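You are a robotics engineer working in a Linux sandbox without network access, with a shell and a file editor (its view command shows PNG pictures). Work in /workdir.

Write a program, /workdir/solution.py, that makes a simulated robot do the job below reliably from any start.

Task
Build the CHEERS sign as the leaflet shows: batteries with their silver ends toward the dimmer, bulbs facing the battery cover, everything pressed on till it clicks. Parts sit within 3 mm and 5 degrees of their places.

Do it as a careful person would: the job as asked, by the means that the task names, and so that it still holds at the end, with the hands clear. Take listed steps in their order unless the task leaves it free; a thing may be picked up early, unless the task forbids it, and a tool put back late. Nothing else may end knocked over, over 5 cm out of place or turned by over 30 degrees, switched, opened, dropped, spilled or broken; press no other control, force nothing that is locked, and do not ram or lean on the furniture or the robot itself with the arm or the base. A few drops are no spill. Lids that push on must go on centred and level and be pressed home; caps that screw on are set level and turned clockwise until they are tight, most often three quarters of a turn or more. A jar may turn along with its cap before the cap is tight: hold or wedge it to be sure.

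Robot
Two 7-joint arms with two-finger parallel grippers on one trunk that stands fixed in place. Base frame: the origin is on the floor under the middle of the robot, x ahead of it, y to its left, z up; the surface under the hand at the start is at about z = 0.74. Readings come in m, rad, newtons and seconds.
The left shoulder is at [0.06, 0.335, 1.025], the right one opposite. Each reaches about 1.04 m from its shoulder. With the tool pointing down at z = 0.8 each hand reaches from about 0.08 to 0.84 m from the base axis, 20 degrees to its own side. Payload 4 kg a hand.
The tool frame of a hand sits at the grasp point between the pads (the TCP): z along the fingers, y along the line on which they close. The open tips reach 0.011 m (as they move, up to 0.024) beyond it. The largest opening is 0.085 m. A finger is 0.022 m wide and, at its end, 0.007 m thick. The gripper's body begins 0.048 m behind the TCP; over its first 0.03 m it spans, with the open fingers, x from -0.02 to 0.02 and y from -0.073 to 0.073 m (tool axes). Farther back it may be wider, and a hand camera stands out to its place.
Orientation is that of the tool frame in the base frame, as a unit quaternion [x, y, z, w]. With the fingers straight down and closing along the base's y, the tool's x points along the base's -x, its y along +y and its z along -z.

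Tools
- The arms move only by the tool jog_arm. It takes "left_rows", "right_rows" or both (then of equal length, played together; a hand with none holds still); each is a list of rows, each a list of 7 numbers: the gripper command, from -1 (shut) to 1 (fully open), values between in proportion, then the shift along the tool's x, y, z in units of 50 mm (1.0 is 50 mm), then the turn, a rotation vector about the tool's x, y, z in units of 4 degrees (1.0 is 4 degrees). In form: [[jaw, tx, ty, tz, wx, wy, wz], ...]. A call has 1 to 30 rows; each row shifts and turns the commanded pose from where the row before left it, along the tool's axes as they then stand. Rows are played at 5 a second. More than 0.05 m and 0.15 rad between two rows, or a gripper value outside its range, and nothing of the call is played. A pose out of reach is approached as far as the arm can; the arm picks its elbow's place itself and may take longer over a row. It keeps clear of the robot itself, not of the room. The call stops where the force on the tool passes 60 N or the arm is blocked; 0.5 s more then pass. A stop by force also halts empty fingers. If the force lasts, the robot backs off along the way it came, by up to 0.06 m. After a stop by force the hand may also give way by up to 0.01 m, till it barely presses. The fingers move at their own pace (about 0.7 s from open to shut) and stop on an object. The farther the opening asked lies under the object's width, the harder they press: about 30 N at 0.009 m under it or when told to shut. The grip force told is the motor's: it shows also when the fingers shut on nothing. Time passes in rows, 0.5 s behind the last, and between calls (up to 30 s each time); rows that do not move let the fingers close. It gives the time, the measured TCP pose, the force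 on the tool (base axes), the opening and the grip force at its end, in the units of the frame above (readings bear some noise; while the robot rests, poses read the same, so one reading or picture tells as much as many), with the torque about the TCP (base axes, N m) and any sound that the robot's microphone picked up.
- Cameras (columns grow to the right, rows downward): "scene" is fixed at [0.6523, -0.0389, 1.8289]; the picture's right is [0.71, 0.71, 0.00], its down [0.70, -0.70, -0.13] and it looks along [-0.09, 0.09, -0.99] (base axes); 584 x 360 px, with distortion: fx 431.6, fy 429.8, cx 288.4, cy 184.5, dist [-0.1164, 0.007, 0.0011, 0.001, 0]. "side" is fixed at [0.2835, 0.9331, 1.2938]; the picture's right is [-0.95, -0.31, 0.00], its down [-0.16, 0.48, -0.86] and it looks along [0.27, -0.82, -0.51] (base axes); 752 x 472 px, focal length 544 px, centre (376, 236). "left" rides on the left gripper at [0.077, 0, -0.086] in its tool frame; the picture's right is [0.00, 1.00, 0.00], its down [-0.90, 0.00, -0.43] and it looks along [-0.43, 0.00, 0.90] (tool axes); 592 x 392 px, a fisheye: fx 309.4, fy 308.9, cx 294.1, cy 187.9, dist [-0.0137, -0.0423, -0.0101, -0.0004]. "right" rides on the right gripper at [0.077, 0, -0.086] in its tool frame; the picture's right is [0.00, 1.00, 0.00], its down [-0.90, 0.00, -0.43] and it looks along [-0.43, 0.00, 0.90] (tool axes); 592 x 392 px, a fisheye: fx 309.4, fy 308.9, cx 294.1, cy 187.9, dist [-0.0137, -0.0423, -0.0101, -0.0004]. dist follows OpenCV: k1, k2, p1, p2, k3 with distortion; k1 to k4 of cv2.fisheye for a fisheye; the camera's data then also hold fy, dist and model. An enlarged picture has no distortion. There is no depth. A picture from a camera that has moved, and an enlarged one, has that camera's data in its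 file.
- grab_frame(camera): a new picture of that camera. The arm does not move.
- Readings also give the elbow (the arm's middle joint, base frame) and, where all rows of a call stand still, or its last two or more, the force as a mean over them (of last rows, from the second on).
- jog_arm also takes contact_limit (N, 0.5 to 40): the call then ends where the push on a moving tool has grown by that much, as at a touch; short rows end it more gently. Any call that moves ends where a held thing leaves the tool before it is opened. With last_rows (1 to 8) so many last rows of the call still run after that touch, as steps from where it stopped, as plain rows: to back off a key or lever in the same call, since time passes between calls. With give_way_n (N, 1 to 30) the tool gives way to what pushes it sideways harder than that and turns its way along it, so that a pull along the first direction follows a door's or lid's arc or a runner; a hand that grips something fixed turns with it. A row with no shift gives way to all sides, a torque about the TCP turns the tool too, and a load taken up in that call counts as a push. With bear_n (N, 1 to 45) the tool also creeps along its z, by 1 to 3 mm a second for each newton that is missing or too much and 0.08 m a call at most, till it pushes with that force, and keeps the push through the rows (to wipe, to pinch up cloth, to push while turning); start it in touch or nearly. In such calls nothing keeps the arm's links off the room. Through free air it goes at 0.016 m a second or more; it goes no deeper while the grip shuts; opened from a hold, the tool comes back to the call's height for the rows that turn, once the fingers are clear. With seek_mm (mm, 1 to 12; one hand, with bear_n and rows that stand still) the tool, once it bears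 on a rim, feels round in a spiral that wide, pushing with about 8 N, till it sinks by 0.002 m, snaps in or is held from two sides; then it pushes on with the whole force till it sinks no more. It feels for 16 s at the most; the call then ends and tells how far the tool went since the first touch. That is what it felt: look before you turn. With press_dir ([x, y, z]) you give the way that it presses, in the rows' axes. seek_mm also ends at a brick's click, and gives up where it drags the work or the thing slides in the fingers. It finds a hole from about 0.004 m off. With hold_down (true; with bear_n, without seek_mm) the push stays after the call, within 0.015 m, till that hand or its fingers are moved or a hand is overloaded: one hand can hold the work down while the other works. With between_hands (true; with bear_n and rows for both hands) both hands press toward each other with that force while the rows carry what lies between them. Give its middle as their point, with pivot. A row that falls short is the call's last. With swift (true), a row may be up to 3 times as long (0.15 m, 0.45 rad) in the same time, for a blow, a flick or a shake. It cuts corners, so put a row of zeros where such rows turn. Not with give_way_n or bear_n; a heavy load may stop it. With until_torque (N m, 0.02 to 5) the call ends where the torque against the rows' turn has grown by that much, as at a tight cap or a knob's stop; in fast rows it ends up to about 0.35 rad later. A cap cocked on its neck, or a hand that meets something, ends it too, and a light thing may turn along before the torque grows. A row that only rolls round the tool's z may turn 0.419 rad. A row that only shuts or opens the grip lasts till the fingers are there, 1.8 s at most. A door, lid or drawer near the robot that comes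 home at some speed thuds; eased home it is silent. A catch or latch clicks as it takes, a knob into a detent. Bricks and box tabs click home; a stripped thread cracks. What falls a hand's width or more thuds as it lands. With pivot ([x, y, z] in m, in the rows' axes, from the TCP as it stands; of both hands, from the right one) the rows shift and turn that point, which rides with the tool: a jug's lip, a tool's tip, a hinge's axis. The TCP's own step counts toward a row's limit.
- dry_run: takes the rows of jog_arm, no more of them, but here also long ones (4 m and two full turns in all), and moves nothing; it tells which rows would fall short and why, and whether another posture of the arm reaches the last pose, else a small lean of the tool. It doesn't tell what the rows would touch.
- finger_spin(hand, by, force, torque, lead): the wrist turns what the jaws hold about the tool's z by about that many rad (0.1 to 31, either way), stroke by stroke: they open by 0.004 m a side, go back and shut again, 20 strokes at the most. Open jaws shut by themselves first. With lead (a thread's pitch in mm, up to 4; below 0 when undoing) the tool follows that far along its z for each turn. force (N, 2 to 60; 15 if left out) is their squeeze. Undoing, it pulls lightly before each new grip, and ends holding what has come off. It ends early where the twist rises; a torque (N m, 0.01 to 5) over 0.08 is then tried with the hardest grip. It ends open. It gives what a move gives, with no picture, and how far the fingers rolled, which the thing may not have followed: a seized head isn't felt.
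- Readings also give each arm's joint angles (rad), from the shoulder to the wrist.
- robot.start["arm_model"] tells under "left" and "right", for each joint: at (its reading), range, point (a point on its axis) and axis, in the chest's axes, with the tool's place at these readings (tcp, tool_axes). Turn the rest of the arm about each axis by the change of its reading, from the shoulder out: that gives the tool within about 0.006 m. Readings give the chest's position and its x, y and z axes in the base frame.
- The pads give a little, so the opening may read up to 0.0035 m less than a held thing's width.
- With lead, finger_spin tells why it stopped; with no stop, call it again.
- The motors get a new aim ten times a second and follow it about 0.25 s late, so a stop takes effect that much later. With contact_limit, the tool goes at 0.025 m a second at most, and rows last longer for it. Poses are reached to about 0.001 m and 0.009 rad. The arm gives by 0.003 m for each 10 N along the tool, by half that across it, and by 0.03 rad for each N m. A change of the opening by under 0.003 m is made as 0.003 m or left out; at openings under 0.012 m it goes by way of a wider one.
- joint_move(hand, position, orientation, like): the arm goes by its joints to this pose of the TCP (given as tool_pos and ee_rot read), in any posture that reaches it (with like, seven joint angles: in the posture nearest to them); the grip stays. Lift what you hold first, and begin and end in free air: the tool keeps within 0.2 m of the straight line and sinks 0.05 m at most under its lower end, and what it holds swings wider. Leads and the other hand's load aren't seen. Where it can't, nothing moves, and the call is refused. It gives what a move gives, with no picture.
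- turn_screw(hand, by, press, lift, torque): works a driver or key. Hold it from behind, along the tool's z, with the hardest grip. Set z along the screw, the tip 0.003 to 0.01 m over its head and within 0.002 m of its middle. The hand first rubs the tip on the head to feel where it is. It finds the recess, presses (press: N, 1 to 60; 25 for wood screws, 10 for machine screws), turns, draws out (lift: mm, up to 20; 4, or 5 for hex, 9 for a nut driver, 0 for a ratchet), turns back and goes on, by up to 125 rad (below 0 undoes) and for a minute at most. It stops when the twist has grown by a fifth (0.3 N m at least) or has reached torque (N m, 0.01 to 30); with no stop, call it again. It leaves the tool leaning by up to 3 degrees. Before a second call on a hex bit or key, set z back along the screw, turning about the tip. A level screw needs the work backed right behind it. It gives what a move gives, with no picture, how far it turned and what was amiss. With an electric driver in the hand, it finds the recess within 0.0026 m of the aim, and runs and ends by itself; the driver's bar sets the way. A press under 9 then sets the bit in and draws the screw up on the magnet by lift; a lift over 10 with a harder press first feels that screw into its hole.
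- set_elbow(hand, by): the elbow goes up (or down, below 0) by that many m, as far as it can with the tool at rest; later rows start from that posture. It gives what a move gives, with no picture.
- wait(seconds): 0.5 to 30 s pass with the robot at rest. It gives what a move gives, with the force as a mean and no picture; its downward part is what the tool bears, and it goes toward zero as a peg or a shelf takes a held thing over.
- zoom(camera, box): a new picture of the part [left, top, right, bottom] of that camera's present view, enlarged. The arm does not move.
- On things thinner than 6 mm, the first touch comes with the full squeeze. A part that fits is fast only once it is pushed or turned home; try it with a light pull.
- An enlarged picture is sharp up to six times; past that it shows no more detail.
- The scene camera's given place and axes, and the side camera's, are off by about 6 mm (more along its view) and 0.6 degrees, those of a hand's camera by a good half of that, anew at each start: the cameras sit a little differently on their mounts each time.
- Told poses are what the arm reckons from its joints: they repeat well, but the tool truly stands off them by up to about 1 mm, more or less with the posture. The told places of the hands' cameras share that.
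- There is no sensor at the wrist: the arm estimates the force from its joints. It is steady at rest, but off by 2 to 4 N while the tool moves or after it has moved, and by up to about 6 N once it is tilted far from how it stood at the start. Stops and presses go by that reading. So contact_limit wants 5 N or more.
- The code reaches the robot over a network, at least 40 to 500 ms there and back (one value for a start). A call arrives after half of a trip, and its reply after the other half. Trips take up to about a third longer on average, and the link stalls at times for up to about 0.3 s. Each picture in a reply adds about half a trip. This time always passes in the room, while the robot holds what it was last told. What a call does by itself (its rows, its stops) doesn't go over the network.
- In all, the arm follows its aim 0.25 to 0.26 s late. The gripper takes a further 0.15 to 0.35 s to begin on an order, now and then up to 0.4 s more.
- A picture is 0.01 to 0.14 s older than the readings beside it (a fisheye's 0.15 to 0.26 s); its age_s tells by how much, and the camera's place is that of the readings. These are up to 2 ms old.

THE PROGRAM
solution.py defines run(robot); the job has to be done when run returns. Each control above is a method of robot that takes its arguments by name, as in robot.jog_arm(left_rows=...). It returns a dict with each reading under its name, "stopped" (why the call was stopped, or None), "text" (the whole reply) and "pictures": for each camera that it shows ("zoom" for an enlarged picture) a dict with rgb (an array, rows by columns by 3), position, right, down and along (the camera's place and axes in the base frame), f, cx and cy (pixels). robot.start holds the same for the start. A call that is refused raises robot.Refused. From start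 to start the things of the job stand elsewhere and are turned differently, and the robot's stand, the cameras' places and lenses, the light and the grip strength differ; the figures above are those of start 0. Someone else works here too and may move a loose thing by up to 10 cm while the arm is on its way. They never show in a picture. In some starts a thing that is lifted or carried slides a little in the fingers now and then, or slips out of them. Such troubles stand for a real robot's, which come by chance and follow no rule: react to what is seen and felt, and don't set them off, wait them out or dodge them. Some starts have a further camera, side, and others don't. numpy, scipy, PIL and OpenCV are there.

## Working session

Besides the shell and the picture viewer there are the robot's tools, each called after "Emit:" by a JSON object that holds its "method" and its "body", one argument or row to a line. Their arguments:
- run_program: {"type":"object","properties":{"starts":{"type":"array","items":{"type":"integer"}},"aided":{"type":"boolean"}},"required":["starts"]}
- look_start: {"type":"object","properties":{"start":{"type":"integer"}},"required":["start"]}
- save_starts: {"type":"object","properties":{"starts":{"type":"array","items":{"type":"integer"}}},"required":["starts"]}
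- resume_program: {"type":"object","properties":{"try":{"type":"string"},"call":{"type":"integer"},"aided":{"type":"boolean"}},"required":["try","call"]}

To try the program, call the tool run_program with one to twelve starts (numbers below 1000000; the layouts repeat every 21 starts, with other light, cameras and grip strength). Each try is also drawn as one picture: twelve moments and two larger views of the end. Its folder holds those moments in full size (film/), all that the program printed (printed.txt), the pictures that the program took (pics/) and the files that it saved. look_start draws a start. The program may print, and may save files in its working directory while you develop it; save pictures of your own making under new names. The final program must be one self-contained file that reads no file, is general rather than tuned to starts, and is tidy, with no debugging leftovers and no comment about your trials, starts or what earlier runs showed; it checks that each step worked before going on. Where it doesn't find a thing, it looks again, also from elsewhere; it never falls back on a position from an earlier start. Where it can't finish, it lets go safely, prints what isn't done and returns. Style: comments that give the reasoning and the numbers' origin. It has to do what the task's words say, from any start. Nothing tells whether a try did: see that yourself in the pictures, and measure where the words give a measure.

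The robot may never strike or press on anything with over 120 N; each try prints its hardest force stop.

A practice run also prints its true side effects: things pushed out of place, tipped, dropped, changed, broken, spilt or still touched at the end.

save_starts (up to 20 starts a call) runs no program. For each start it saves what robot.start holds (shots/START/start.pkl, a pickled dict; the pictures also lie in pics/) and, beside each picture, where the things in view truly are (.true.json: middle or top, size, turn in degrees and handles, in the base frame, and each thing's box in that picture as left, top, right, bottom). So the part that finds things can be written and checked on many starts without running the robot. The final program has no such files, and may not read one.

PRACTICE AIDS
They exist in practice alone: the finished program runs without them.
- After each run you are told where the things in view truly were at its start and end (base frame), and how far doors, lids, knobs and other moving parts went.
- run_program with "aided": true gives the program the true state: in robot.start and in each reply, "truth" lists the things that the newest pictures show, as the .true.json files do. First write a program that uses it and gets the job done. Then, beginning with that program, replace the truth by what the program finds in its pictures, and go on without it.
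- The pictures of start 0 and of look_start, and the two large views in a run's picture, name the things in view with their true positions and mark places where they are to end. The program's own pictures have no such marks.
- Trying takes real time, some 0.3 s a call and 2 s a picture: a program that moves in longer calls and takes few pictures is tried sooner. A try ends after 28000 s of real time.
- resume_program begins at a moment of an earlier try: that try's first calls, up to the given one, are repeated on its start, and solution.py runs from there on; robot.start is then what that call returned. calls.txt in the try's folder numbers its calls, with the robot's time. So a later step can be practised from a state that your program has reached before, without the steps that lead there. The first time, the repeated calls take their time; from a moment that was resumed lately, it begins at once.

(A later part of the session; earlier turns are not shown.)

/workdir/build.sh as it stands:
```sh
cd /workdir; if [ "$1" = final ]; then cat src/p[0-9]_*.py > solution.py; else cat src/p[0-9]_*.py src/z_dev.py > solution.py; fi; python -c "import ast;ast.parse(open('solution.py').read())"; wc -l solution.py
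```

```bash
cd /workdir && cat src/p6_planner.py
```

```text
# ------------------------------------------------------------------------------------------
# Planning: how a part is held, by which hand, and where it is put down on the way.
# ------------------------------------------------------------------------------------------

@dataclass(frozen=True)
class Pinch:
    """Two opposite faces of a part that the pads can close on."""
    middle: tuple       # between the pads, in the part's frame
    axis: int           # along which the fingers close
    width: float
    depths: tuple       # how far the tips may reach past the middle, the best first
    cost: float = 0     # of using it rather than the surest one
    fitting: float = 0  # the tool's greatest slant when fitting the part; 0: only for carrying
    leeway: float = 7   # how far from the middle the pads may then be


def figure_pinches(height, shoulders, spines, waist=0):
    return [Pinch((waist, -0.7, 50), 1, 17.5, (10,), fitting=20),   # bulbs and back
            Pinch((0, 0, 13), 0, 47, (8, 3.5, 1.5)),            # the foot's ends, to stand it up
            Pinch((0, 0, shoulders), 0, 44, (7, 4, 1), 2),
            *[Pinch((x, 0, height / 2), 2, height, (7, 4, 1), 2.5) for x in spines]]


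# The holder leaves a gap of 28 for a finger of 22, so a battery goes in with little slant.
PINCHES = {
    **{kind: figure_pinches(76, 58, (0,)) for kind in "ESR"},
    # The C's middle is empty. When it lies on its spine, the tips can't go far past that.
    "C": figure_pinches(76, 58, (0,), waist=-8) + [Pinch((-8, -0.7, 50), 1, 17.5, (3,), 1)],
    "H": figure_pinches(76, 58, (-14, 14)),
    "shamrock": figure_pinches(72.5, 44, (0,)) + [Pinch((0, 0, 67), 0, 21, (7, 4, 1), 4)],   # its top leaf
    "battery": [Pinch((0, 0, 0), 1, 14, (5.3, 4, 2.5), fitting=10, leeway=2.5),
                *[Pinch((0, 0, z), 1, 14, (5.3, 4, 2.5), abs(z) / 12) for z in (-16, -8, 8, 16)],
                *[Pinch((0, y, 0.3), 2, 50, (5.3, 3.5, 1.8), 2 + abs(y) / 5) for y in (-5, 0, 5)]],
    "cover": [Pinch((0, 0, 14), 1, 31, (8, 4), fitting=20),
              *[Pinch((x, 0, 14), 1, 31, (8, 4, 1, -2), 1) for x in (-45, 0, 45)]],
    "knob": [Pinch((0, 0, 10), 1, 22.4, (7, 4, 2), fitting=28),
             *[Pinch((0, 0, z), 1, 22.4, (3, 1.5), 1) for z in (4, 13)],   # to turn it over
             Pinch((0, 0, 8.6), 2, 17.2, (7, 4, 2), 2)],
}


@lru_cache(maxsize=None)
def gripper_skin(opening, width):
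    """Points on the gripper. The fingers are as long as when they have closed to width; the
    hand's boxes are 4 larger all round, which its coarser points need."""
    tip = fingertip(width)
    return np.vstack([skin(*box, 3) for box in finger_boxes(opening, tip)]
                     + [skin(*(np.sort(box) + (-4, 4)), 10) for box in hand_boxes(opening, tip)])


@lru_cache(maxsize=None)
def thing_skin(kind):
    return skin(*BOUNDS[kind], 8)


class Relief:
    """The height of whatever is on the table, on a 1 mm grid, widened by a margin. Since the
    hand comes and goes straight down and up, a pose that is above the relief can be reached."""
    CORNER = np.array([0, -800])

    def __init__(self, things, margin, under=None):
        self.height = np.full((1200, 1800), TABLE_Z, np.float32) if under is None else under.height.copy()
        for thing in things:
            for _, corners in SHAPES[thing.kind]:
                corners = carry(thing.pose, corners)
                hull = cv2.convexHull(np.round(corners[:, :2] - self.CORNER)[:, ::-1].astype(np.int32))
                left, top = np.maximum(hull.min((0, 1)) - margin - 1, 0)
                right, bottom = np.maximum(hull.max((0, 1)) + margin + 2, 0)
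                window = self.height[top:bottom, left:right]
                if window.size:
                    patch = cv2.fillConvexPoly(np.zeros(window.shape, np.uint8), hull - (left, top), 1)
                    window[grown(patch, margin) & (window < corners[:, 2].max())] = corners[:, 2].max()

    def clearance(self, poses, points):
        points = carry(poses, points)
        row, column = np.moveaxis((points[..., :2] - self.CORNER + 0.5).astype(int), -1, 0)
        return (points[..., 2] - self.height[row.clip(0, 1199), column.clip(0, 1799)]).min()


@dataclass
class Grasp:
    arm: Arm
    thing: Thing
    pinch: Pinch
    opening: float       # of the fingers, while they come and go
    tool: np.ndarray     # the tool's pose when it closes
    grip: np.ndarray     # the thing's pose in the tool's frame
    joints: np.ndarray = None   # the posture above it
    cost: float = 0
    skim: float = 1.5    # the tips' least height over what lies below: poses are good to about 1
    trusted: bool = True   # the grip is known well enough for fitting

    def can_fit(self, seat):
        """The pads must push it in about straight, and near enough to where they were meant to."""
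        tool, off_centre = seat @ inv(self.grip), carry(self.grip, np.array(self.pinch.middle, float))[0, 0]
        return (self.trusted and slant(tool) < self.pinch.fitting and abs(tool[2, 1]) < 0.12
                and abs(off_centre) < self.pinch.leeway)

    def can_set_down(self, rest):
        """Beyond about 60 degrees of slant the boxes on the wrist touch the table."""
        tool = rest @ inv(self.grip)
        return slant(tool) < 63 and abs(tool[2, 1]) < 0.4 and carry(tool, self.skin)[:, 2].min() > self.skim

    @property
    def skin(self):
        return gripper_skin(self.opening, self.pinch.width)

    @property
    def laden_skin(self):
        return np.vstack([self.skin, carry(self.grip, thing_skin(self.thing.kind))])


@dataclass
class Move:
    grasp: Grasp
    target: np.ndarray   # the thing's pose at the end
    joints: np.ndarray   # the posture above that
    final: bool          # the target is the thing's seat, not a stop on the table
    cost: float


class Planner:
    # Room left round other things, and between each open pad and the part: ample if it can be had.
    # The third figure is the greatest cost of a pinch that is allowed: a tight spot is the lesser evil.
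    CARE = ((9, 7, 1.9), (4, 5, 1.9), (2, 3.5, 1.9), (4, 5, 9), (2, 3.5, 9), (1, 2.5, 9))
    HOVER = 65    # above a grasp; the tips then clear a standing figure, and the camera sees it
    # The idle arm waits with its hand 260 before its shoulder and 250 over the table.
    PARKED = np.array([0, -0.05, 0, 2.1, 0, 1.09, 0])

    def __init__(self, arms, table):
        self.arms, self.table = arms, table
        # Where something has gone wrong in the present step: tool poses, and spots to put a thing down.
        self.spoilt_tools, self.spoilt_spots = [], []

    def failures(self, tool):
        """How many there have been at about this pose. Each adds 3 to its cost, so that a second try
        differs from the first, and two rule a grasp out."""
        return sum(norm(tool[:3, 3] - other[:3, 3]) < 15 and np.trace(tool.T[:3, :3] @ other[:3, :3]) > 2.96
                   for other in self.spoilt_tools)   # that trace means 11 degrees

    def other(self, arm):
        return self.arms[1 - self.arms.index(arm)]

    def room(self, arm, joints, idle):
        """The room that postures have to spare, between the links' middle lines and: the other
        arm, the columns under the shoulders, and the table's ends (a wall may stand 100 beyond)."""
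        links, others = arm.chain(joints)[1][:, 2:], self.other(arm).chain(idle)[1][0]
        room = np.minimum(norm(links[:, :, None] - others).min((1, 2)) - 220, links[:, 4:, 0].min(1) - 230)
        if self.table.base:
            room = np.minimum(room, 635 - abs(links[..., 1] - self.table.base.pose[1, 3]).max(1))
        return room

    @staticmethod
    def strain(joints, start):
        """Low for an elbow that is up and bent, a wrist that isn't twisted, and a short way."""
        return (joints[..., 2] ** 2 + 0.3 * joints[..., 4] ** 2 + 3 * np.maximum(0.7 - joints[..., 3], 0)
                + 0.25 * abs(joints - start).max(-1))

    def posture(self, arm, tool, lift=0.0, start=None):
        """The best posture at lift above a tool pose from which the arm can go down to it."""
        if norm(tool[:3, 3] - arm.HAND * tool[:3, 2] - arm.shoulder) > 730:
            return None
        low, high = arm.postures(tool), arm.postures(raised(tool, lift))
        fits = abs(low - high).max(1) < 1
        if fits.any():
            fits &= np.minimum(self.room(arm, low, self.PARKED), self.room(arm, high, self.PARKED)) > 0
        strain = np.where(fits, self.strain(high, arm.joints if start is None else start), np.inf)
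        return high[np.argmin(strain)] if fits.any() else None

    def airspace(self, without=None):
        """The relief that a travelling hand keeps above."""
        return Relief([thing for thing in self.table.things if thing is not without], 14)

    def lift(self, tool, points, airspace):
        return max(self.HOVER, 20 - airspace.clearance(tool, points))

    def way(self, arm, goal, points, airspace):
        """Postures that lead to the goal: straight there if that is free, else with the arm
        raised at the shoulder, else by ever wider detours."""
        ends, up = np.array([arm.joints, goal]), -np.eye(7)[1]
        dice = np.random.default_rng(0)
        detours = [[], *(ends + rise * up for rise in (0.08, 0.16, 0.28)),
                   *(np.clip(ends + 0.25 * up + dice.normal(0, spread, (2, 7)), arm.LOWEST, arm.HIGHEST)
                     for spread in np.linspace(0.05, 0.6, 600))]
        # A start that is already too close may be left, but must not get any worse.
        idle = self.other(arm).joints
        least_height = min(10, airspace.clearance(arm.chain(arm.joints)[0], points) - 1)
        least_room = min(-25, self.room(arm, arm.joints, idle)[0] - 5)
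        for detour in detours:
            way = [arm.joints, *detour, goal]
            path = np.vstack([np.linspace(a, b, 3 + int(abs(b - a).max() / 0.03))
                              for a, b in zip(way, way[1:])])
            if (self.room(arm, path, idle).min() > least_room
                    and airspace.clearance(arm.chain(path)[0], points[::3]) > least_height):
                return [stop for a, b in zip(way, way[1:]) for stop in self.legs(arm, a, b)]
        raise Setback("there is no free way for the arm")

    def legs(self, arm, start, goal):
        """joint_move takes the even way only if the tool stays near the straight line (200 aside,
        50 under), so a way is halved till it does, with room to spare."""
        places = arm.chain(np.linspace(start, goal, 21))[0][:, :3, 3]
        if (norm(places - np.linspace(places[0], places[-1], 21)).max() < 130
                and places[:, 2].min() > places[[0, -1], 2].min() - 30):
            return [goal]
        return self.legs(arm, start, (start + goal) / 2) + self.legs(arm, (start + goal) / 2, goal)

    def viewpoint(self, arm, point, distance, yaw, look_ahead):
        """A posture from which the hand's camera sees a point: as nearly as can be from the
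        given distance, with the given yaw and that many degrees off the vertical."""
        airspace, wishes = self.airspace(), itertools.product(range(-180, 180, 20), range(-20, 41, 10))
        for more_yaw, more_ahead in sorted(wishes, key=lambda wish: abs(wish[0]) + 2 * abs(wish[1])):
            # The camera sits at (77, 0, -86) and looks 25.5 degrees off the fingers.
            tool = turn("z", yaw + more_yaw) @ turn("y", 25.5 - look_ahead - more_ahead) @ DOWN
            tool = shift(*point) @ tool @ turn("y", -25.5) @ shift(z=-distance) @ turn("y", 25.5) \
                @ shift(-77, 0, 86)
            joints = self.posture(arm, tool)
            if joints is not None and airspace.clearance(tool, gripper_skin(85, 0)) > 25:
                return joints
        return None

    def holds(self, thing, pinches):
        """(cost, pinch, tool pose at the pinch's middle, the thing's pose once it is held) for each way
        of coming at a thing from above. The tool may swing about the closing line, and lean sideways
        a little to reach farther. A thin thing then rights itself; a wide one jams as it lay."""
        for pinch, twin, side in itertools.product(pinches, twins(thing.kind), (1, -1)):
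            pose = thing.pose @ twin
            across = side * pose[:3, pinch.axis]
            if abs(across[2]) > 0.7 or side < 0 and thing.kind in SYMMETRY:
                continue
            along = np.cross(across, (0, 0, -1)) / norm(across[:2])
            frame = shift(*carry(pose, np.array(pinch.middle, float))[0])
            frame[:3, :3] = np.c_[along, across, np.cross(along, across)]
            most = {"knob": 0, "cover": 22}.get(thing.kind, 16)
            leans = [lean for lean in (0, 6, -6, 11, -11, 16, -16, 22, -22) if abs(lean) <= most]
            for swing, lean in itertools.product((0, 8, 16, 24, 33, 42, 52), leans):
                leaning = frame @ turn("x", lean)
                held = leaning @ inv(frame) @ pose if pinch.width < 20 else pose
                cost = pinch.cost + (swing / 30) ** 2 + abs(lean) / 3 + 3 * abs(across[2])
                for pitch in {swing, -swing}:
                    yield cost, pinch, leaning @ turn("y", pitch), held

    def grasps(self, thing, pinches, gap, relief, airspace, useful):
        """The grasps that are free and within reach, the best first. useful(grasp) sorts out
        those that are of no use afterwards."""
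        found = []
        for cost, pinch, middle, held in sorted(self.holds(thing, pinches), key=lambda hold: hold[0]):
            if len(found) > 12 and cost > min(grasp.cost for grasp in found) + 2:
                break
            # The last resort, for a thing far off, is to hold it by the lower corner of slanted pads.
            corner = min(pinch.depths[0] - 11 * abs(middle[2, 0]), pinch.depths[-1])
            for arm in self.arms:
                if norm(middle[:3, 3] - (arm.HAND + 20) * middle[:3, 2] - arm.shoulder) > 740:
                    continue
                for depth in pinch.depths + (corner,) * (gap == self.CARE[-1][1]):
                    tool = middle @ shift(z=depth - fingertip(pinch.width))
                    grasp = Grasp(arm, thing, pinch, min(pinch.width + 2 * gap, 85), tool, inv(tool) @ held,
                                  trusted=not thing.askew)
                    if useful(grasp) and relief.clearance(grasp.tool, grasp.skin) > grasp.skim:
                        lift = self.lift(grasp.tool, grasp.laden_skin, airspace)
                        grasp.joints = self.posture(arm, grasp.tool, lift)
                        failures = self.failures(grasp.tool)
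                        if grasp.joints is not None and failures < 2:
                            grasp.cost = cost + 3 * failures + self.strain(grasp.joints, arm.joints)
                            found.append(grasp)
                        break
        return sorted(found, key=lambda grasp: grasp.cost)

    def refresh(self, grasp, planned):
        """Carry a grasp over from the pose that it was planned for to the thing's latest one."""
        thing = grasp.thing
        tool = min((thing.pose @ twin @ inv(planned) @ grasp.tool for twin in twins(thing.kind)),
                   key=lambda tool: norm(untwist(inv(grasp.tool) @ tool)))
        change = untwist(inv(grasp.tool) @ tool)
        relief = Relief(self.table.things, 1)
        if (norm(change[:3]) > 12 or norm(change[3:]) > 8 or relief.clearance(tool, grasp.skin) < 0.5
                or self.posture(grasp.arm, tool) is None):
            raise Setback(f"the {thing.kind} lies otherwise than was thought")
        grasp.tool = tool

    def placings(self, grasp, targets, relief, airspace, final):
        """The moves that bring a grasped thing to some of these poses, the easiest first."""
        moves = []
        for target in targets:
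            tool = target @ inv(grasp.grip)
            if relief.clearance(tool, grasp.skin) > grasp.skim:
                lift = self.lift(tool, grasp.laden_skin, airspace)
                joints = self.posture(grasp.arm, tool, lift, grasp.joints)
                if joints is not None:
                    cost = grasp.cost + 3 * self.failures(tool) + self.strain(joints, grasp.joints)
                    moves.append(Move(grasp, target, joints, final, cost))
        return sorted(moves, key=lambda move: move.cost)

    def stops(self, kind, rest, near, airspace):
        """For each free spot before or beside the base, the poses that a thing can take there."""
        base = self.table.base.pose[:3, 3]
        spots = [np.array([x, y]) for x in base[0] + np.arange(-240, 1, 30)
                 for y in base[1] + np.arange(-440, 441, 40) if x > 330]
        spots = [spot for spot in spots if all(norm(spot - other) > 80 for other in self.spoilt_spots[-3:])]
        for spot in sorted(spots, key=lambda spot: norm((spot - (base[0] - 160, near)) * (1.5, 1))):
            poses = [shift(*spot, TABLE_Z) @ turn("z", yaw) @ rest for yaw in range(0, 360, 30)]
            poses = [pose for pose in poses if airspace.clearance(pose, thing_skin(kind)) > -5]
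            if poses:
                yield poses

    def surroundings(self, thing, margin):
        """Reliefs of all other things: for the fingers, for travelling, and for fitting (there the
        fingers belong close to the base, and to the neighbours)."""
        others = [other for other in self.table.things if other is not thing]
        return (Relief(others, margin), self.airspace(thing),
                Relief([other for other in others if other is not self.table.base], 2))

    def route(self, thing, seat, moves, care, around, held=None, tried=None):
        """The first of so many moves that bring a thing to its seat, or None. With no seat, any
        free spot will do. held is the grasp if the thing is in a hand already. tried counts the
        stops that are followed up: where 60 lead nowhere, thousands more would only take time."""
        (_, gap, dearest), (others, airspace, on_base) = care, around
        tried = tried or itertools.count()

        def grasps(pinches, useful):
            if held:
                return [held] if held.pinch in pinches and useful(held) else []
            pinches = [pinch for pinch in pinches if pinch.cost <= dearest]
            return self.grasps(thing, pinches, gap, Relief([thing], 1, others), airspace, useful)

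        if moves == 1 and seat is not None:
            found, seats = [], [seat @ twin for twin in twins(thing.kind)]
            for grasp in grasps([pinch for pinch in PINCHES[thing.kind] if pinch.fitting],
                                lambda grasp: grasp.can_fit(seat)):
                if not found or grasp.cost < min(move.cost for move in found):
                    found += self.placings(grasp, seats, on_base, airspace, True)
            return min(found, key=lambda move: move.cost, default=None)
        # The move before the fitting leaves the thing the way up in which it is fitted. Any other
        # leaves it as it lies, or as it hangs in the hand if that is all that can be done.
        rests = sorted(RESTS[thing.kind], key=lambda rest: -rest[2, :3] @ thing.pose[2, :3])
        if moves == 2:
            rests = RESTS[thing.kind][:1]
        elif not held:
            rests = rests[:1]
        elif seat is None:
            rests += lying(thing.kind, DOWN @ shift(*-held.grip[:3, 3]) @ held.grip)
        near = thing.middle[1] if seat is None else (thing.middle[1] + 2 * seat[1, 3]) / 3
        for rest in rests:
            found = grasps(PINCHES[thing.kind], lambda grasp: grasp.can_set_down(rest))
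            for i, grasp in enumerate(found):
                if sum(earlier.arm is grasp.arm for earlier in found[:i]) > 2:
                    continue
                for poses in itertools.islice(self.stops(thing.kind, rest, near, airspace), 40):
                    for move in self.placings(grasp, poses, others, airspace, False)[:4]:
                        there = Thing(thing.kind, move.target)
                        if next(tried) > 60:
                            return None
                        if seat is None or self.route(there, seat, moves - 1, care, around, tried=tried):
                            return move
        return None

    def onward(self, held, seat):
        """The move for a thing that is in the hand already."""
        goals = [(seat, moves) for moves in (1, 2, 3) if seat is not None] + [(None, 1)]
        for (seat, moves), care in itertools.product(goals, self.CARE[:2]):
            around = self.surroundings(held.thing, care[0])
            if move := self.route(held.thing, seat, moves, care, around, held):
                return move
        return None

    def plan(self, kind, seat):
        """The next move toward having a thing of this kind on its seat, or None."""
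        known = sorted((thing for thing in self.table.loose() if thing.match > Table.LIKELY),
                       key=lambda thing: (thing.match < 0.72, norm(thing.middle - seat[:3, 3])))
        things, counts = [thing for thing in known if thing.kind == kind], (1, 2, 3)
        # What has fallen on the base is in the way, and is cleared off first.
        if fallen := [thing for thing in known if self.table.support(thing) == BASE_TOP]:
            things, counts, seat = fallen, (1,), None
        for care, moves, thing in itertools.product(self.CARE, counts, things):
            if move := self.route(thing, seat, moves, care, self.surroundings(thing, care[0])):
                return move
        # It is hemmed in: a neighbour has to go.
        for care, thing, other in itertools.product(self.CARE, things, known):
            if other is not thing and norm(other.middle - thing.middle) < 110:
                if move := self.route(other, None, 1, care, self.surroundings(other, care[0])):
                    return move
        return None
```

```bash
cd /workdir && sh build.sh final && awk 'length>110' solution.py | wc -l && grep -n -i -E "open\(|pickle|imwrite|truth|debug|TODO|start [0-9]" solution.py; tail -15 solution.py; python -m pyflakes solution.py 2>&1 | head; cp solution.py sol_final_a.py; md5sum solution.py
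```

```text
2023 solution.py
0
        for arm in self.arms:
            self.go(arm, Planner.PARKED)


def run(robot):
    job, to_do = Job(robot), list(STEPS)
    try:
        job.prepare()
        while to_do:
            job.build(*to_do[0])
            to_do.pop(0)
    except Exception as reason:   # whatever it is, the hands must not be left in the work
        print(f"Giving up ({reason}). Not done: " + ", ".join(kind for kind, _ in to_do))
    with suppress(*job.setbacks):
        job.persist(job.clear_away, 3)
python3.13: No module named pyflakes
71567bd8f8ed5dd50bde47772d42f193  solution.py
```

Emit:
{"method": "run_program", "body": {
  "starts": [20,1008,1009,1010,1011,1012,1013,1014,1015,1016,1017,1018]
}}

```text
start 20: the program ran to its end; ended at 1450 s after 692 calls; force stops 0; side effects: none; picture: runs/027_start20/film.png
truly, at the start (base frame, m): battery middle [0.63, 0.594, 0.747], turned 42.0 degrees; battery middle [0.709, 0.589, 0.747], turned -173.0 degrees; battery middle [0.692, 0.059, 0.747], turned -134.0 degrees; battery cover middle [0.708, 0.257, 0.751], turned -91.0 degrees; dimmer knob middle [0.432, 0.165, 0.749], turned -173.0 degrees; shamrock middle [0.643, -0.056, 0.751], turned 36.0 degrees; c letter middle [0.444, 0.022, 0.751], turned -52.0 degrees; h letter middle [0.452, 0.527, 0.751], turned -90.0 degrees; e letter middle [0.798, 0.536, 0.751], turned -80.0 degrees; e letter middle [0.754, -0.025, 0.751], turned -122.0 degrees; r letter middle [0.741, 0.411, 0.751], turned -158.0 degrees; s letter middle [0.604, 0.527, 0.751], turned 84.0 degrees; shamrock middle [0.509, -0.144, 0.751], turned 105.0 degrees; sign base middle [0.555, 0.25, 0.762], turned -90.0 degrees; cell rest middle [0.665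, 0.25, 0.743], turned -90.0 degrees
truly, at the end (base frame, m): battery middle [0.531, 0.351, 0.777], turned -90.0 degrees; battery middle [0.531, 0.235, 0.777], turned -90.0 degrees; battery middle [0.531, 0.293, 0.779], turned -90.0 degrees; battery cover middle [0.531, 0.293, 0.778], turned -90.0 degrees; dimmer knob middle [0.531, 0.12, 0.775], turned 168.0 degrees; shamrock middle [0.582, 0.439, 0.802], turned -90.0 degrees; c letter middle [0.582, 0.385, 0.804], turned -90.0 degrees; h letter middle [0.582, 0.331, 0.804], turned -90.0 degrees; e letter middle [0.582, 0.277, 0.804], turned -90.0 degrees; e letter middle [0.582, 0.223, 0.804], turned -90.0 degrees; r letter middle [0.582, 0.169, 0.804], turned -90.0 degrees; s letter middle [0.582, 0.115, 0.804], turned -90.0 degrees; shamrock middle [0.582, 0.061, 0.802], turned -90.0 degrees; sign base middle [0.555, 0.25, 0.762], turned -90.0 degrees; cell rest middle [0.665, 0.25, 0.743], turned -90.0 degrees
Setback: the C has slipped out of the fingers
Setback: the H has slipped out of the fingers
Setback: the H has slipped out of the fingers

start 1008: the program ran to its end; ended at 1820 s after 759 calls; force stops 0; side effects: none; picture: runs/027_start1008/film.png
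truly, at the start (base frame, m): battery middle [0.633, 0.06, 0.747], turned -111.0 degrees; battery middle [0.577, 0.435, 0.747], turned 123.0 degrees; battery middle [0.438, 0.148, 0.747], turned -66.0 degrees; battery cover middle [0.729, 0.032, 0.751], turned 100.0 degrees; dimmer knob middle [0.463, 0.076, 0.749], turned 169.0 degrees; shamrock middle [0.475, -0.129, 0.751], turned -91.0 degrees; c letter middle [0.428, -0.022, 0.751], turned 163.0 degrees; h letter middle [0.661, 0.314, 0.751], turned -93.0 degrees; e letter middle [0.721, 0.401, 0.751], turned 33.0 degrees; e letter middle [0.58, -0.292, 0.751], turned -113.0 degrees; r letter middle [0.596, 0.516, 0.751], turned 72.0 degrees; s letter middle [0.423, 0.298, 0.751], turned -56.0 degrees; shamrock middle [0.345, -0.157, 0.751], turned 93.0 degrees; sign base middle [0.555, 0.15, 0.762], turned -90.0 degrees; cell rest middle [0.665, 0.15, 0.743], turned -90.0 degrees
truly, at the end (base frame, m): battery middle [0.532, 0.135, 0.777], turned -90.0 degrees; battery middle [0.531, 0.193, 0.777], turned -90.0 degrees; battery middle [0.531, 0.251, 0.777], turned -90.0 degrees; battery cover middle [0.531, 0.193, 0.778], turned 90.0 degrees; dimmer knob middle [0.531, 0.02, 0.775], turned 176.0 degrees; shamrock middle [0.582, 0.339, 0.802], turned -90.0 degrees; c letter middle [0.582, 0.285, 0.804], turned -90.0 degrees; h letter middle [0.582, 0.231, 0.804], turned -90.0 degrees; e letter middle [0.582, 0.123, 0.804], turned -90.0 degrees; e letter middle [0.582, 0.177, 0.804], turned -90.0 degrees; r letter middle [0.582, 0.069, 0.804], turned -90.0 degrees; s letter middle [0.582, 0.015, 0.804], turned -90.0 degrees; shamrock middle [0.582, -0.039, 0.802], turned -90.0 degrees; sign base middle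 [0.555, 0.15, 0.762], turned -90.0 degrees
Setback: the E has slid too far in the fingers
Setback: the base did not look as expected, and has been located anew

start 1009: the program ran to its end; ended at 1303 s after 670 calls; force stops 0; side effects: none; picture: runs/027_start1009/film.png
truly, at the start (base frame, m): battery middle [0.74, 0.235, 0.747], turned 94.0 degrees; battery middle [0.774, -0.142, 0.747], turned -82.0 degrees; battery middle [0.786, 0.354, 0.747], turned 135.0 degrees; battery cover middle [0.778, 0.091, 0.751], turned -76.0 degrees; dimmer knob middle [0.443, 0.05, 0.749], turned 35.0 degrees; shamrock middle [0.762, -0.047, 0.751], turned 102.0 degrees; c letter middle [0.671, -0.148, 0.751], turned -178.0 degrees; h letter middle [0.493, 0.553, 0.751], turned -47.0 degrees; e letter middle [0.732, 0.463, 0.751], turned 12.0 degrees; e letter middle [0.477, -0.262, 0.751], turned 4.0 degrees; r letter middle [0.672, 0.353, 0.751], turned 154.0 degrees; s letter middle [0.525, 0.42, 0.751], turned -164.0 degrees; shamrock middle [0.426, -0.379, 0.751], turned 109.0 degrees; sign base middle [0.555, 0.1, 0.762], turned -90.0 degrees; cell rest middle [0.665, 0.1, 0.743], turned -90.0 degrees
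truly, at the end (base frame, m): battery middle [0.532, 0.201, 0.777], turned -90.0 degrees; battery middle [0.532, 0.085, 0.777], turned -90.0 degrees; battery middle [0.532, 0.143, 0.777], turned -90.0 degrees; battery cover middle [0.532, 0.143, 0.778], turned -90.0 degrees; dimmer knob middle [0.532, -0.03, 0.775], turned 55.0 degrees; shamrock middle [0.583, -0.089, 0.802], turned -90.0 degrees; c letter middle [0.582, 0.235, 0.804], turned -90.0 degrees; h letter middle [0.583, 0.181, 0.804], turned -90.0 degrees; e letter middle [0.583, 0.127, 0.804], turned -90.0 degrees; e letter middle [0.583, 0.073, 0.804], turned -90.0 degrees; r letter middle [0.583, 0.019, 0.804], turned -90.0 degrees; s letter middle [0.583, -0.035, 0.804], turned -90.0 degrees; shamrock middle [0.582, 0.289, 0.802], turned -90.0 degrees; sign base middle [0.556, 0.1, 0.762], turned -90.0 degrees

start 1010: the program ran to its end; ended at 1528 s after 694 calls; force stops 0; side effects: none; picture: runs/027_start1010/film.png
truly, at the start (base frame, m): battery middle [0.711, 0.333, 0.747], turned 42.0 degrees; battery middle [0.708, 0.415, 0.747], turned 161.0 degrees; battery middle [0.394, 0.076, 0.747], turned -98.0 degrees; battery cover middle [0.73, 0.15, 0.751], turned -90.0 degrees; dimmer knob middle [0.801, 0.139, 0.749], turned -45.0 degrees; shamrock middle [0.572, -0.276, 0.751], turned -95.0 degrees; c letter middle [0.642, -0.132, 0.751], turned 129.0 degrees; h letter middle [0.481, 0.491, 0.751], turned 21.0 degrees; e letter middle [0.438, 0.371, 0.751], turned 164.0 degrees; e letter middle [0.423, 0.15, 0.751], turned -93.0 degrees; r letter middle [0.627, 0.489, 0.751], turned 37.0 degrees; s letter middle [0.451, 0.25, 0.751], turned -161.0 degrees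; shamrock middle [0.485, -0.158, 0.751], turned -123.0 degrees; sign base middle [0.555, 0.15, 0.762], turned -90.0 degrees; cell rest middle [0.665, 0.15, 0.743], turned -90.0 degrees
truly, at the end (base frame, m): battery middle [0.531, 0.251, 0.777], turned -90.0 degrees; battery middle [0.531, 0.135, 0.777], turned -90.0 degrees; battery middle [0.531, 0.193, 0.777], turned -90.0 degrees; battery cover middle [0.531, 0.193, 0.778], turned -90.0 degrees; dimmer knob middle [0.531, 0.02, 0.775], turned -56.0 degrees; shamrock middle [0.582, -0.039, 0.802], turned -90.0 degrees; c letter middle [0.582, 0.285, 0.804], turned -90.0 degrees; h letter middle [0.582, 0.231, 0.804], turned -90.0 degrees; e letter middle [0.582, 0.177, 0.804], turned -90.0 degrees; e letter middle [0.582, 0.123, 0.804], turned -90.0 degrees; r letter middle [0.582, 0.069, 0.804], turned -90.0 degrees; s letter middle [0.582, 0.015, 0.804], turned -90.0 degrees; shamrock middle [0.582, 0.339, 0.802], turned -90.0 degrees; sign base middle [0.555, 0.15, 0.762], turned -90.0 degrees

start 1011: the program ran to its end; ended at 1578 s after 761 calls; force stops 0; side effects: none; picture: runs/027_start1011/film.png
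truly, at the start (base frame, m): battery middle [0.754, 0.099, 0.747], turned 150.0 degrees; battery middle [0.774, -0.092, 0.747], turned -31.0 degrees; battery middle [0.45, 0.087, 0.747], turned 97.0 degrees; battery cover middle [0.757, 0.263, 0.751], turned 92.0 degrees; dimmer knob middle [0.62, -0.172, 0.749], turned -170.0 degrees; shamrock middle [0.42, -0.026, 0.751], turned -28.0 degrees; c letter middle [0.705, -0.173, 0.751], turned 132.0 degrees; h letter middle [0.456, 0.429, 0.751], turned -85.0 degrees; e letter middle [0.447, 0.156, 0.751], turned 157.0 degrees; e letter middle [0.758, -0.015, 0.751], turned 78.0 degrees; r letter middle [0.671, 0.306, 0.751], turned 84.0 degrees; s letter middle [0.581, 0.364, 0.751], turned 9.0 degrees; shamrock middle [0.451, -0.189, 0.751], turned 99.0 degrees; sign base middle [0.555, 0.1, 0.762], turned -90.0 degrees; cell rest middle [0.665, 0.1, 0.743], turned -90.0 degrees
truly, at the end (base frame, m): battery middle [0.531, 0.143, 0.777], turned -90.0 degrees; battery middle [0.531, 0.085, 0.777], turned -90.0 degrees; battery middle [0.531, 0.201, 0.777], turned -90.0 degrees; battery cover middle [0.531, 0.143, 0.778], turned 90.0 degrees; dimmer knob middle [0.531, -0.03, 0.775], turned -141.0 degrees; shamrock middle [0.582, 0.289, 0.802], turned -90.0 degrees; c letter middle [0.582, 0.235, 0.804], turned -90.0 degrees; h letter middle [0.582, 0.181, 0.804], turned -90.0 degrees; e letter middle [0.582, 0.127, 0.804], turned -90.0 degrees; e letter middle [0.582, 0.073, 0.804], turned -90.0 degrees; r letter middle [0.582, 0.019, 0.804], turned -90.0 degrees; s letter middle [0.582, -0.035, 0.804], turned -90.0 degrees; shamrock middle [0.582, -0.089, 0.802], turned -90.0 degrees; sign base middle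 [0.555, 0.1, 0.762], turned -90.0 degrees

start 1012: the program ran to its end; ended at 1350 s after 689 calls; force stops 0; side effects: none; picture: runs/027_start1012/film.png
truly, at the start (base frame, m): battery middle [0.639, 0.419, 0.747], turned 103.0 degrees; battery middle [0.679, 0.196, 0.747], turned 145.0 degrees; battery middle [0.507, 0.104, 0.747], turned 145.0 degrees; battery cover middle [0.805, 0.216, 0.751], turned -108.0 degrees; dimmer knob middle [0.443, 0.0, 0.749], turned -170.0 degrees; shamrock middle [0.667, -0.27, 0.751], turned 34.0 degrees; c letter middle [0.524, -0.115, 0.751], turned -163.0 degrees; h letter middle [0.805, 0.466, 0.751], turned -59.0 degrees; e letter middle [0.669, 0.526, 0.751], turned 2.0 degrees; e letter middle [0.748, -0.162, 0.751], turned 55.0 degrees; r letter middle [0.518, 0.442, 0.751], turned 176.0 degrees; s letter middle [0.764, 0.372, 0.751], turned -78.0 degrees; shamrock middle [0.723, -0.069, 0.751], turned 1.0 degrees; sign base middle [0.605, 0.15, 0.762], turned -90.0 degrees
truly, at the end (base frame, m): battery middle [0.582, 0.193, 0.777], turned -90.0 degrees; battery middle [0.582, 0.135, 0.777], turned -90.0 degrees; battery middle [0.582, 0.251, 0.777], turned -90.0 degrees; battery cover middle [0.581, 0.193, 0.778], turned -90.0 degrees; dimmer knob middle [0.581, 0.02, 0.775], turned -134.0 degrees; shamrock middle [0.632, -0.039, 0.802], turned -90.0 degrees; c letter middle [0.632, 0.285, 0.804], turned -90.0 degrees; h letter middle [0.632, 0.231, 0.804], turned -90.0 degrees; e letter middle [0.632, 0.177, 0.804], turned -90.0 degrees; e letter middle [0.632, 0.123, 0.804], turned -90.0 degrees; r letter middle [0.632, 0.069, 0.804], turned -90.0 degrees; s letter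 middle [0.632, 0.015, 0.804], turned -90.0 degrees; shamrock middle [0.632, 0.339, 0.802], turned -90.0 degrees; sign base middle [0.605, 0.15, 0.762], turned -90.0 degrees

start 1013: the program ran to its end; ended at 1498 s after 749 calls; force stops 0; side effects: none; picture: runs/027_start1013/film.png
truly, at the start (base frame, m): battery middle [0.756, 0.255, 0.747], turned -1.0 degrees; battery middle [0.75, 0.18, 0.754], turned 4.0 degrees; battery middle [0.752, 0.342, 0.747], turned -23.0 degrees; battery cover middle [0.824, 0.102, 0.751], turned -89.0 degrees; dimmer knob middle [0.813, 0.332, 0.749], turned -68.0 degrees; shamrock middle [0.704, -0.217, 0.751], turned 0.0 degrees; c letter middle [0.708, -0.31, 0.751], turned 100.0 degrees; h letter middle [0.83, 0.404, 0.751], turned 91.0 degrees; e letter middle [0.496, 0.166, 0.751], turned 1.0 degrees; e letter middle [0.49, 0.053, 0.751], turned 71.0 degrees; r letter middle [0.624, 0.399, 0.751], turned -105.0 degrees; s letter middle [0.759, 0.512, 0.751], turned 42.0 degrees; shamrock middle [0.462, -0.263, 0.751], turned 26.0 degrees; sign base middle [0.655, 0.1, 0.762], turned -90.0 degrees; cell rest middle [0.74, 0.07, 0.743], turned -93.0 degrees
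truly, at the end (base frame, m): battery middle [0.632, 0.143, 0.777], turned -90.0 degrees; battery middle [0.632, 0.201, 0.777], turned -90.0 degrees; battery middle [0.632, 0.085, 0.777], turned -90.0 degrees; battery cover middle [0.631, 0.143, 0.778], turned 90.0 degrees; dimmer knob middle [0.632, -0.03, 0.775], turned -124.0 degrees; shamrock middle [0.682, 0.289, 0.802], turned -89.0 degrees; c letter middle [0.682, 0.235, 0.804], turned -90.0 degrees; h letter middle [0.682, 0.181, 0.804], turned -90.0 degrees; e letter middle [0.682, 0.127, 0.804], turned -90.0 degrees; e letter middle [0.682, 0.073, 0.804], turned -90.0 degrees; r letter middle [0.683, 0.019, 0.804], turned -90.0 degrees; s letter middle [0.683, -0.035, 0.804], turned -90.0 degrees; shamrock middle [0.683, -0.089, 0.802], turned -90.0 degrees
Setback: the battery has slid too far in the fingers

start 1014: the program ran to its end; ended at 1672 s after 774 calls; force stops 0; side effects: none; picture: runs/027_start1014/film.png
truly, at the start (base frame, m): battery middle [0.649, 0.38, 0.747], turned 151.0 degrees; battery middle [0.595, -0.133, 0.747], turned -168.0 degrees; battery middle [0.71, -0.252, 0.747], turned -153.0 degrees; battery cover middle [0.743, 0.151, 0.751], turned -113.0 degrees; dimmer knob middle [0.703, -0.158, 0.749], turned 120.0 degrees; shamrock middle [0.622, -0.335, 0.751], turned -70.0 degrees; c letter middle [0.441, -0.122, 0.751], turned -56.0 degrees; h letter middle [0.57, 0.603, 0.751], turned 150.0 degrees; e letter middle [0.756, 0.458, 0.751], turned 151.0 degrees; e letter middle [0.644, -0.037, 0.751], turned -87.0 degrees; r letter middle [0.484, 0.475, 0.751], turned 62.0 degrees; s letter middle [0.748, 0.336, 0.751], turned 121.0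 degrees; shamrock middle [0.45, 0.179, 0.751], turned 55.0 degrees; sign base middle [0.555, 0.15, 0.762], turned -90.0 degrees; cell rest middle [0.665, 0.15, 0.743], turned -90.0 degrees
truly, at the end (base frame, m): battery middle [0.531, 0.251, 0.777], turned -90.0 degrees; battery middle [0.531, 0.193, 0.777], turned -90.0 degrees; battery middle [0.531, 0.135, 0.777], turned -90.0 degrees; battery cover middle [0.531, 0.193, 0.778], turned -90.0 degrees; dimmer knob middle [0.531, 0.02, 0.775], turned 145.0 degrees; shamrock middle [0.582, 0.339, 0.802], turned -90.0 degrees; c letter middle [0.582, 0.285, 0.804], turned -90.0 degrees; h letter middle [0.582, 0.231, 0.804], turned -90.0 degrees; e letter middle [0.582, 0.123, 0.804], turned -90.0 degrees; e letter middle [0.582, 0.177, 0.804], turned -90.0 degrees; r letter middle [0.582, 0.069, 0.804], turned -90.0 degrees; s letter middle [0.582, 0.015, 0.804], turned -90.0 degrees; shamrock middle [0.582, -0.039, 0.802], turned -90.0 degrees; sign base middle [0.555, 0.15, 0.762], turned -90.0 degrees
Setback: the S has slipped out of the fingers
Setback: the S has slipped out of the fingers

start 1015: the program ran to its end; ended at 1600 s after 813 calls; force stops 0; side effects: none; picture: runs/027_start1015/film.png
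truly, at the start (base frame, m): battery middle [0.783, 0.286, 0.747], turned -38.0 degrees; battery middle [0.478, -0.106, 0.747], turned 14.0 degrees; battery middle [0.7, 0.123, 0.754], turned 6.0 degrees; battery cover middle [0.812, 0.071, 0.751], turned 62.0 degrees; dimmer knob middle [0.698, -0.057, 0.749], turned -46.0 degrees; shamrock middle [0.388, -0.13, 0.751], turned -56.0 degrees; c letter middle [0.473, -0.347, 0.751], turned -108.0 degrees; h letter middle [0.616, 0.583, 0.751], turned 34.0 degrees; e letter middle [0.416, 0.383, 0.751], turned -127.0 degrees; e letter middle [0.775, -0.183, 0.751], turned 36.0 degrees; r letter middle [0.742, 0.413, 0.751], turned -98.0 degrees; s letter middle [0.711, 0.529, 0.751], turned -179.0 degrees; shamrock middle [0.457, 0.046, 0.751], turned -115.0 degrees; sign base middle [0.605, 0.1, 0.762], turned -90.0 degrees; cell rest middle [0.709, 0.128, 0.743], turned -96.0 degrees
truly, at the end (base frame, m): battery middle [0.581, 0.143, 0.778], turned -90.0 degrees; battery middle [0.582, 0.085, 0.777], turned -90.0 degrees; battery middle [0.582, 0.201, 0.778], turned -90.0 degrees; battery cover middle [0.581, 0.143, 0.778], turned 90.0 degrees; dimmer knob middle [0.581, -0.03, 0.775], turned -24.0 degrees; shamrock middle [0.632, -0.089, 0.802], turned -90.0 degrees; c letter middle [0.632, 0.235, 0.804], turned -90.0 degrees; h letter middle [0.632, 0.181, 0.804], turned -90.0 degrees; e letter middle [0.632, 0.127, 0.804], turned -90.0 degrees; e letter middle [0.632, 0.073, 0.804], turned -90.0 degrees; r letter middle [0.632, 0.019, 0.804], turned -90.0 degrees; s letter middle [0.632, -0.035, 0.804], turned -90.0 degrees; shamrock middle [0.632, 0.289, 0.802], turned -90.0 degrees; sign base middle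 [0.605, 0.1, 0.762], turned -90.0 degrees

start 1016: the program ran to its end; ended at 1726 s after 800 calls; force stops 0; side effects: none; picture: runs/027_start1016/film.png
truly, at the start (base frame, m): battery middle [0.426, 0.235, 0.747], turned -179.0 degrees; battery middle [0.684, 0.288, 0.754], turned -153.0 degrees; battery middle [0.448, 0.094, 0.747], turned 73.0 degrees; battery cover middle [0.762, 0.291, 0.751], turned -103.0 degrees; dimmer knob middle [0.402, 0.272, 0.749], turned -165.0 degrees; shamrock middle [0.753, 0.034, 0.751], turned 114.0 degrees; c letter middle [0.565, -0.062, 0.751], turned -151.0 degrees; h letter middle [0.504, 0.572, 0.751], turned 86.0 degrees; e letter middle [0.664, 0.584, 0.751], turned -69.0 degrees; e letter middle [0.67, -0.231, 0.751], turned 62.0 degrees; r letter middle [0.68, 0.436, 0.751], turned -104.0 degrees; s letter middle [0.726, 0.685, 0.751], turned 96.0 degrees; shamrock middle [0.715, -0.081, 0.751], turned -41.0 degrees; sign base middle [0.555, 0.25, 0.762], turned -90.0 degrees; cell rest middle [0.678, 0.181, 0.743], turned -91.0 degrees; leaflet middle [0.918, 0.229, 0.873], turned -90.0 degrees
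truly, at the end (base frame, m): battery middle [0.531, 0.235, 0.777], turned -90.0 degrees; battery middle [0.531, 0.351, 0.777], turned -90.0 degrees; battery middle [0.531, 0.293, 0.777], turned -89.0 degrees; battery cover middle [0.531, 0.293, 0.778], turned -90.0 degrees; dimmer knob middle [0.531, 0.12, 0.775], turned 170.0 degrees; shamrock middle [0.582, 0.061, 0.802], turned -90.0 degrees; c letter middle [0.582, 0.385, 0.804], turned -90.0 degrees; h letter middle [0.582, 0.331, 0.804], turned -90.0 degrees; e letter middle [0.582, 0.277, 0.804], turned -90.0 degrees; e letter middle [0.582, 0.223, 0.804], turned -90.0 degrees; r letter middle [0.582, 0.169, 0.804], turned -90.0 degrees; s letter middle [0.582, 0.115, 0.804], turned -90.0 degrees; shamrock middle [0.582, 0.439, 0.802], turned -90.0 degrees; sign base middle [0.555, 0.25, 0.762], turned -90.0 degrees
Setback: the fingers did not close on the knob as they should
Setback: the knob is not where it was

start 1017: the program ran to its end; ended at 1670 s after 799 calls; force stops 0; side effects: none; picture: runs/027_start1017/film.png
truly, at the start (base frame, m): battery middle [0.822, 0.226, 0.747], turned -98.0 degrees; battery middle [0.397, 0.083, 0.747], turned -164.0 degrees; battery middle [0.781, 0.383, 0.747], turned -85.0 degrees; battery cover middle [0.73, 0.286, 0.751], turned -86.0 degrees; dimmer knob middle [0.645, 0.055, 0.749], turned -45.0 degrees; shamrock middle [0.646, -0.147, 0.751], turned 109.0 degrees; c letter middle [0.369, 0.015, 0.751], turned -92.0 degrees; h letter middle [0.77, 0.529, 0.751], turned -73.0 degrees; e letter middle [0.478, 0.598, 0.751], turned 45.0 degrees; e letter middle [0.525, -0.088, 0.751], turned 4.0 degrees; r letter middle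 [0.41, 0.405, 0.751], turned 78.0 degrees; s letter middle [0.564, 0.716, 0.751], turned -15.0 degrees; shamrock middle [0.672, -0.019, 0.751], turned -26.0 degrees; sign base middle [0.555, 0.25, 0.762], turned -90.0 degrees; cell rest middle [0.665, 0.25, 0.743], turned -90.0 degrees
truly, at the end (base frame, m): battery middle [0.531, 0.235, 0.777], turned -90.0 degrees; battery middle [0.531, 0.293, 0.777], turned -90.0 degrees; battery middle [0.531, 0.351, 0.777], turned -90.0 degrees; battery cover middle [0.531, 0.293, 0.778], turned -90.0 degrees; dimmer knob middle [0.531, 0.12, 0.775], turned -46.0 degrees; shamrock middle [0.582, 0.061, 0.802], turned -90.0 degrees; c letter middle [0.582, 0.385, 0.804], turned -90.0 degrees; h letter middle [0.582, 0.331, 0.804], turned -90.0 degrees; e letter middle [0.582, 0.277, 0.804], turned -90.0 degrees; e letter middle [0.582, 0.223, 0.804], turned -90.0 degrees; r letter middle [0.582, 0.169, 0.804], turned -90.0 degrees; s letter middle [0.582, 0.115, 0.804], turned -90.0 degrees; shamrock middle [0.582, 0.439, 0.802], turned -90.0 degrees; sign base middle [0.555, 0.25, 0.762], turned -90.0 degrees; cell rest middle [0.665, 0.25, 0.743], turned -90.0 degrees
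Setback: the battery has slipped out of the fingers
Setback: the battery has slid too far in the fingers
Setback: the H has slipped out of the fingers
Setback: the E lies otherwise than was thought

start 1018: the program ran to its end; ended at 1881 s after 763 calls; force stops 0; side effects: none; picture: runs/027_start1018/film.png
truly, at the start (base frame, m): battery middle [0.456, 0.063, 0.747], turned -1.0 degrees; battery middle [0.777, 0.304, 0.747], turned 66.0 degrees; battery middle [0.722, -0.222, 0.747], turned 151.0 degrees; battery cover middle [0.8, 0.056, 0.751], turned 77.0 degrees; dimmer knob middle [0.735, -0.075, 0.749], turned 61.0 degrees; shamrock middle [0.55, -0.325, 0.751], turned 177.0 degrees; c letter middle [0.4, -0.288, 0.751], turned -44.0 degrees; h letter middle [0.464, 0.166, 0.751], turned -111.0 degrees; e letter middle [0.601, 0.625, 0.751], turned 125.0 degrees; e letter middle [0.466, -0.186, 0.751], turned -79.0 degrees; r letter middle [0.415, 0.258, 0.751], turned 6.0 degrees; s letter middle [0.73, 0.449, 0.751], turned 125.0 degrees; shamrock middle [0.483, -0.061, 0.751], turned -69.0 degrees; sign base middle [0.605, 0.15, 0.762], turned -90.0 degrees; cell rest middle [0.715, 0.15, 0.743], turned -90.0 degrees
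truly, at the end (base frame, m): battery middle [0.581, 0.193, 0.777], turned -90.0 degrees; battery middle [0.581, 0.251, 0.777], turned -90.0 degrees; battery middle [0.581, 0.135, 0.777], turned -90.0 degrees; battery cover middle [0.581, 0.193, 0.778], turned 90.0 degrees; dimmer knob middle [0.581, 0.02, 0.775], turned 58.0 degrees; shamrock middle [0.632, -0.039, 0.802], turned -90.0 degrees; c letter middle [0.632, 0.285, 0.804], turned -90.0 degrees; h letter middle [0.632, 0.231, 0.804], turned -90.0 degrees; e letter middle [0.632, 0.123, 0.804], turned -90.0 degrees; e letter middle [0.632, 0.177, 0.804], turned -90.0 degrees; r letter middle [0.632, 0.069, 0.804], turned -90.0 degrees; s letter middle [0.632, 0.015, 0.804], turned -90.0 degrees; shamrock middle [0.632, 0.339, 0.802], turned -90.0 degrees; sign base middle [0.605, 0.15, 0.762], turned -90.0 degrees
```

```bash
cd /workdir && ls runs/027_start20 && sed -n 1,200p runs/027_start20/calls.txt | cut -c1-200 | sed -n 60,175p
```

```text
calls.txt
film
film.png
pics
printed.txt
solution.py
60 147.2 s zoom
61 151.1 s jog_arm
62 154.5 s joint_move
63 158.1 s joint_move
64 159.8 s jog_arm
65 161.0 s wait
66 161.2 s zoom
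67 163.5 s jog_arm
68 164.4 s jog_arm
69 168.5 s jog_arm
70 171.2 s jog_arm
71 172.5 s jog_arm
72 174.4 s jog_arm
73 180.9 s joint_move
74 182.1 s wait
75 182.3 s zoom
76 183.8 s jog_arm
77 185.8 s jog_arm
78 188.7 s jog_arm
79 189.9 s wait
80 190.1 s zoom
81 191.6 s jog_arm
82 194.5 s jog_arm
83 197.2 s jog_arm
84 198.9 s jog_arm
85 200.8 s jog_arm
86 202.6 s jog_arm
87 203.8 s wait
88 203.9 s zoom
89 206.1 s jog_arm
90 209.4 s joint_move
91 211.1 s jog_arm
92 212.3 s wait
93 212.5 s zoom
94 214.3 s jog_arm
95 215.2 s jog_arm
96 219.1 s jog_arm
97 221.8 s jog_arm
98 223.3 s jog_arm
99 225.2 s jog_arm
100 228.5 s joint_move
101 229.7 s wait
102 229.9 s zoom
103 231.3 s jog_arm
104 233.4 s jog_arm
105 236.1 s jog_arm
106 237.3 s wait
107 237.5 s zoom
108 238.9 s jog_arm
109 241.7 s jog_arm
110 244.4 s jog_arm
111 246.1 s jog_arm
112 248.0 s jog_arm
113 249.6 s jog_arm
114 250.7 s wait
115 250.9 s zoom
116 253.1 s jog_arm
117 257.1 s joint_move
118 258.8 s jog_arm
119 260.0 s wait
120 260.2 s zoom
121 262.3 s jog_arm
122 263.2 s jog_arm
123 267.1 s jog_arm
124 269.7 s jog_arm
125 271.2 s jog_arm
126 273.2 s jog_arm
127 280.7 s joint_move
128 281.9 s wait
129 282.0 s zoom
130 283.5 s jog_arm
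131 285.6 s jog_arm
132 288.5 s jog_arm
133 289.7 s wait
134 289.9 s zoom
135 291.3 s jog_arm
136 294.3 s jog_arm
137 297.0 s jog_arm
138 298.7 s jog_arm
139 300.7 s jog_arm
140 302.4 s jog_arm
141 303.6 s wait
142 303.8 s zoom
143 305.9 s jog_arm
144 308.7 s joint_move
145 310.4 s jog_arm
146 311.6 s wait
147 311.8 s zoom
148 313.7 s jog_arm
149 314.6 s jog_arm
150 318.7 s jog_arm
151 321.4 s jog_arm
152 323.2 s jog_arm
153 325.1 s jog_arm
154 328.1 s joint_move
155 329.3 s wait
156 329.5 s zoom
157 330.7 s jog_arm
158 334.6 s jog_arm
159 335.8 s wait
160 336.0 s zoom
161 337.2 s jog_arm
162 340.1 s jog_arm
163 342.8 s jog_arm
164 345.5 s jog_arm
165 347.6 s jog_arm
166 349.6 s jog_arm
167 350.9 s jog_arm
168 352.1 s wait
169 352.3 s zoom
170 354.8 s jog_arm
171 356.7 s joint_move
172 358.4 s jog_arm
173 359.6 s wait
174 359.8 s zoom
175 361.9 s jog_arm
```

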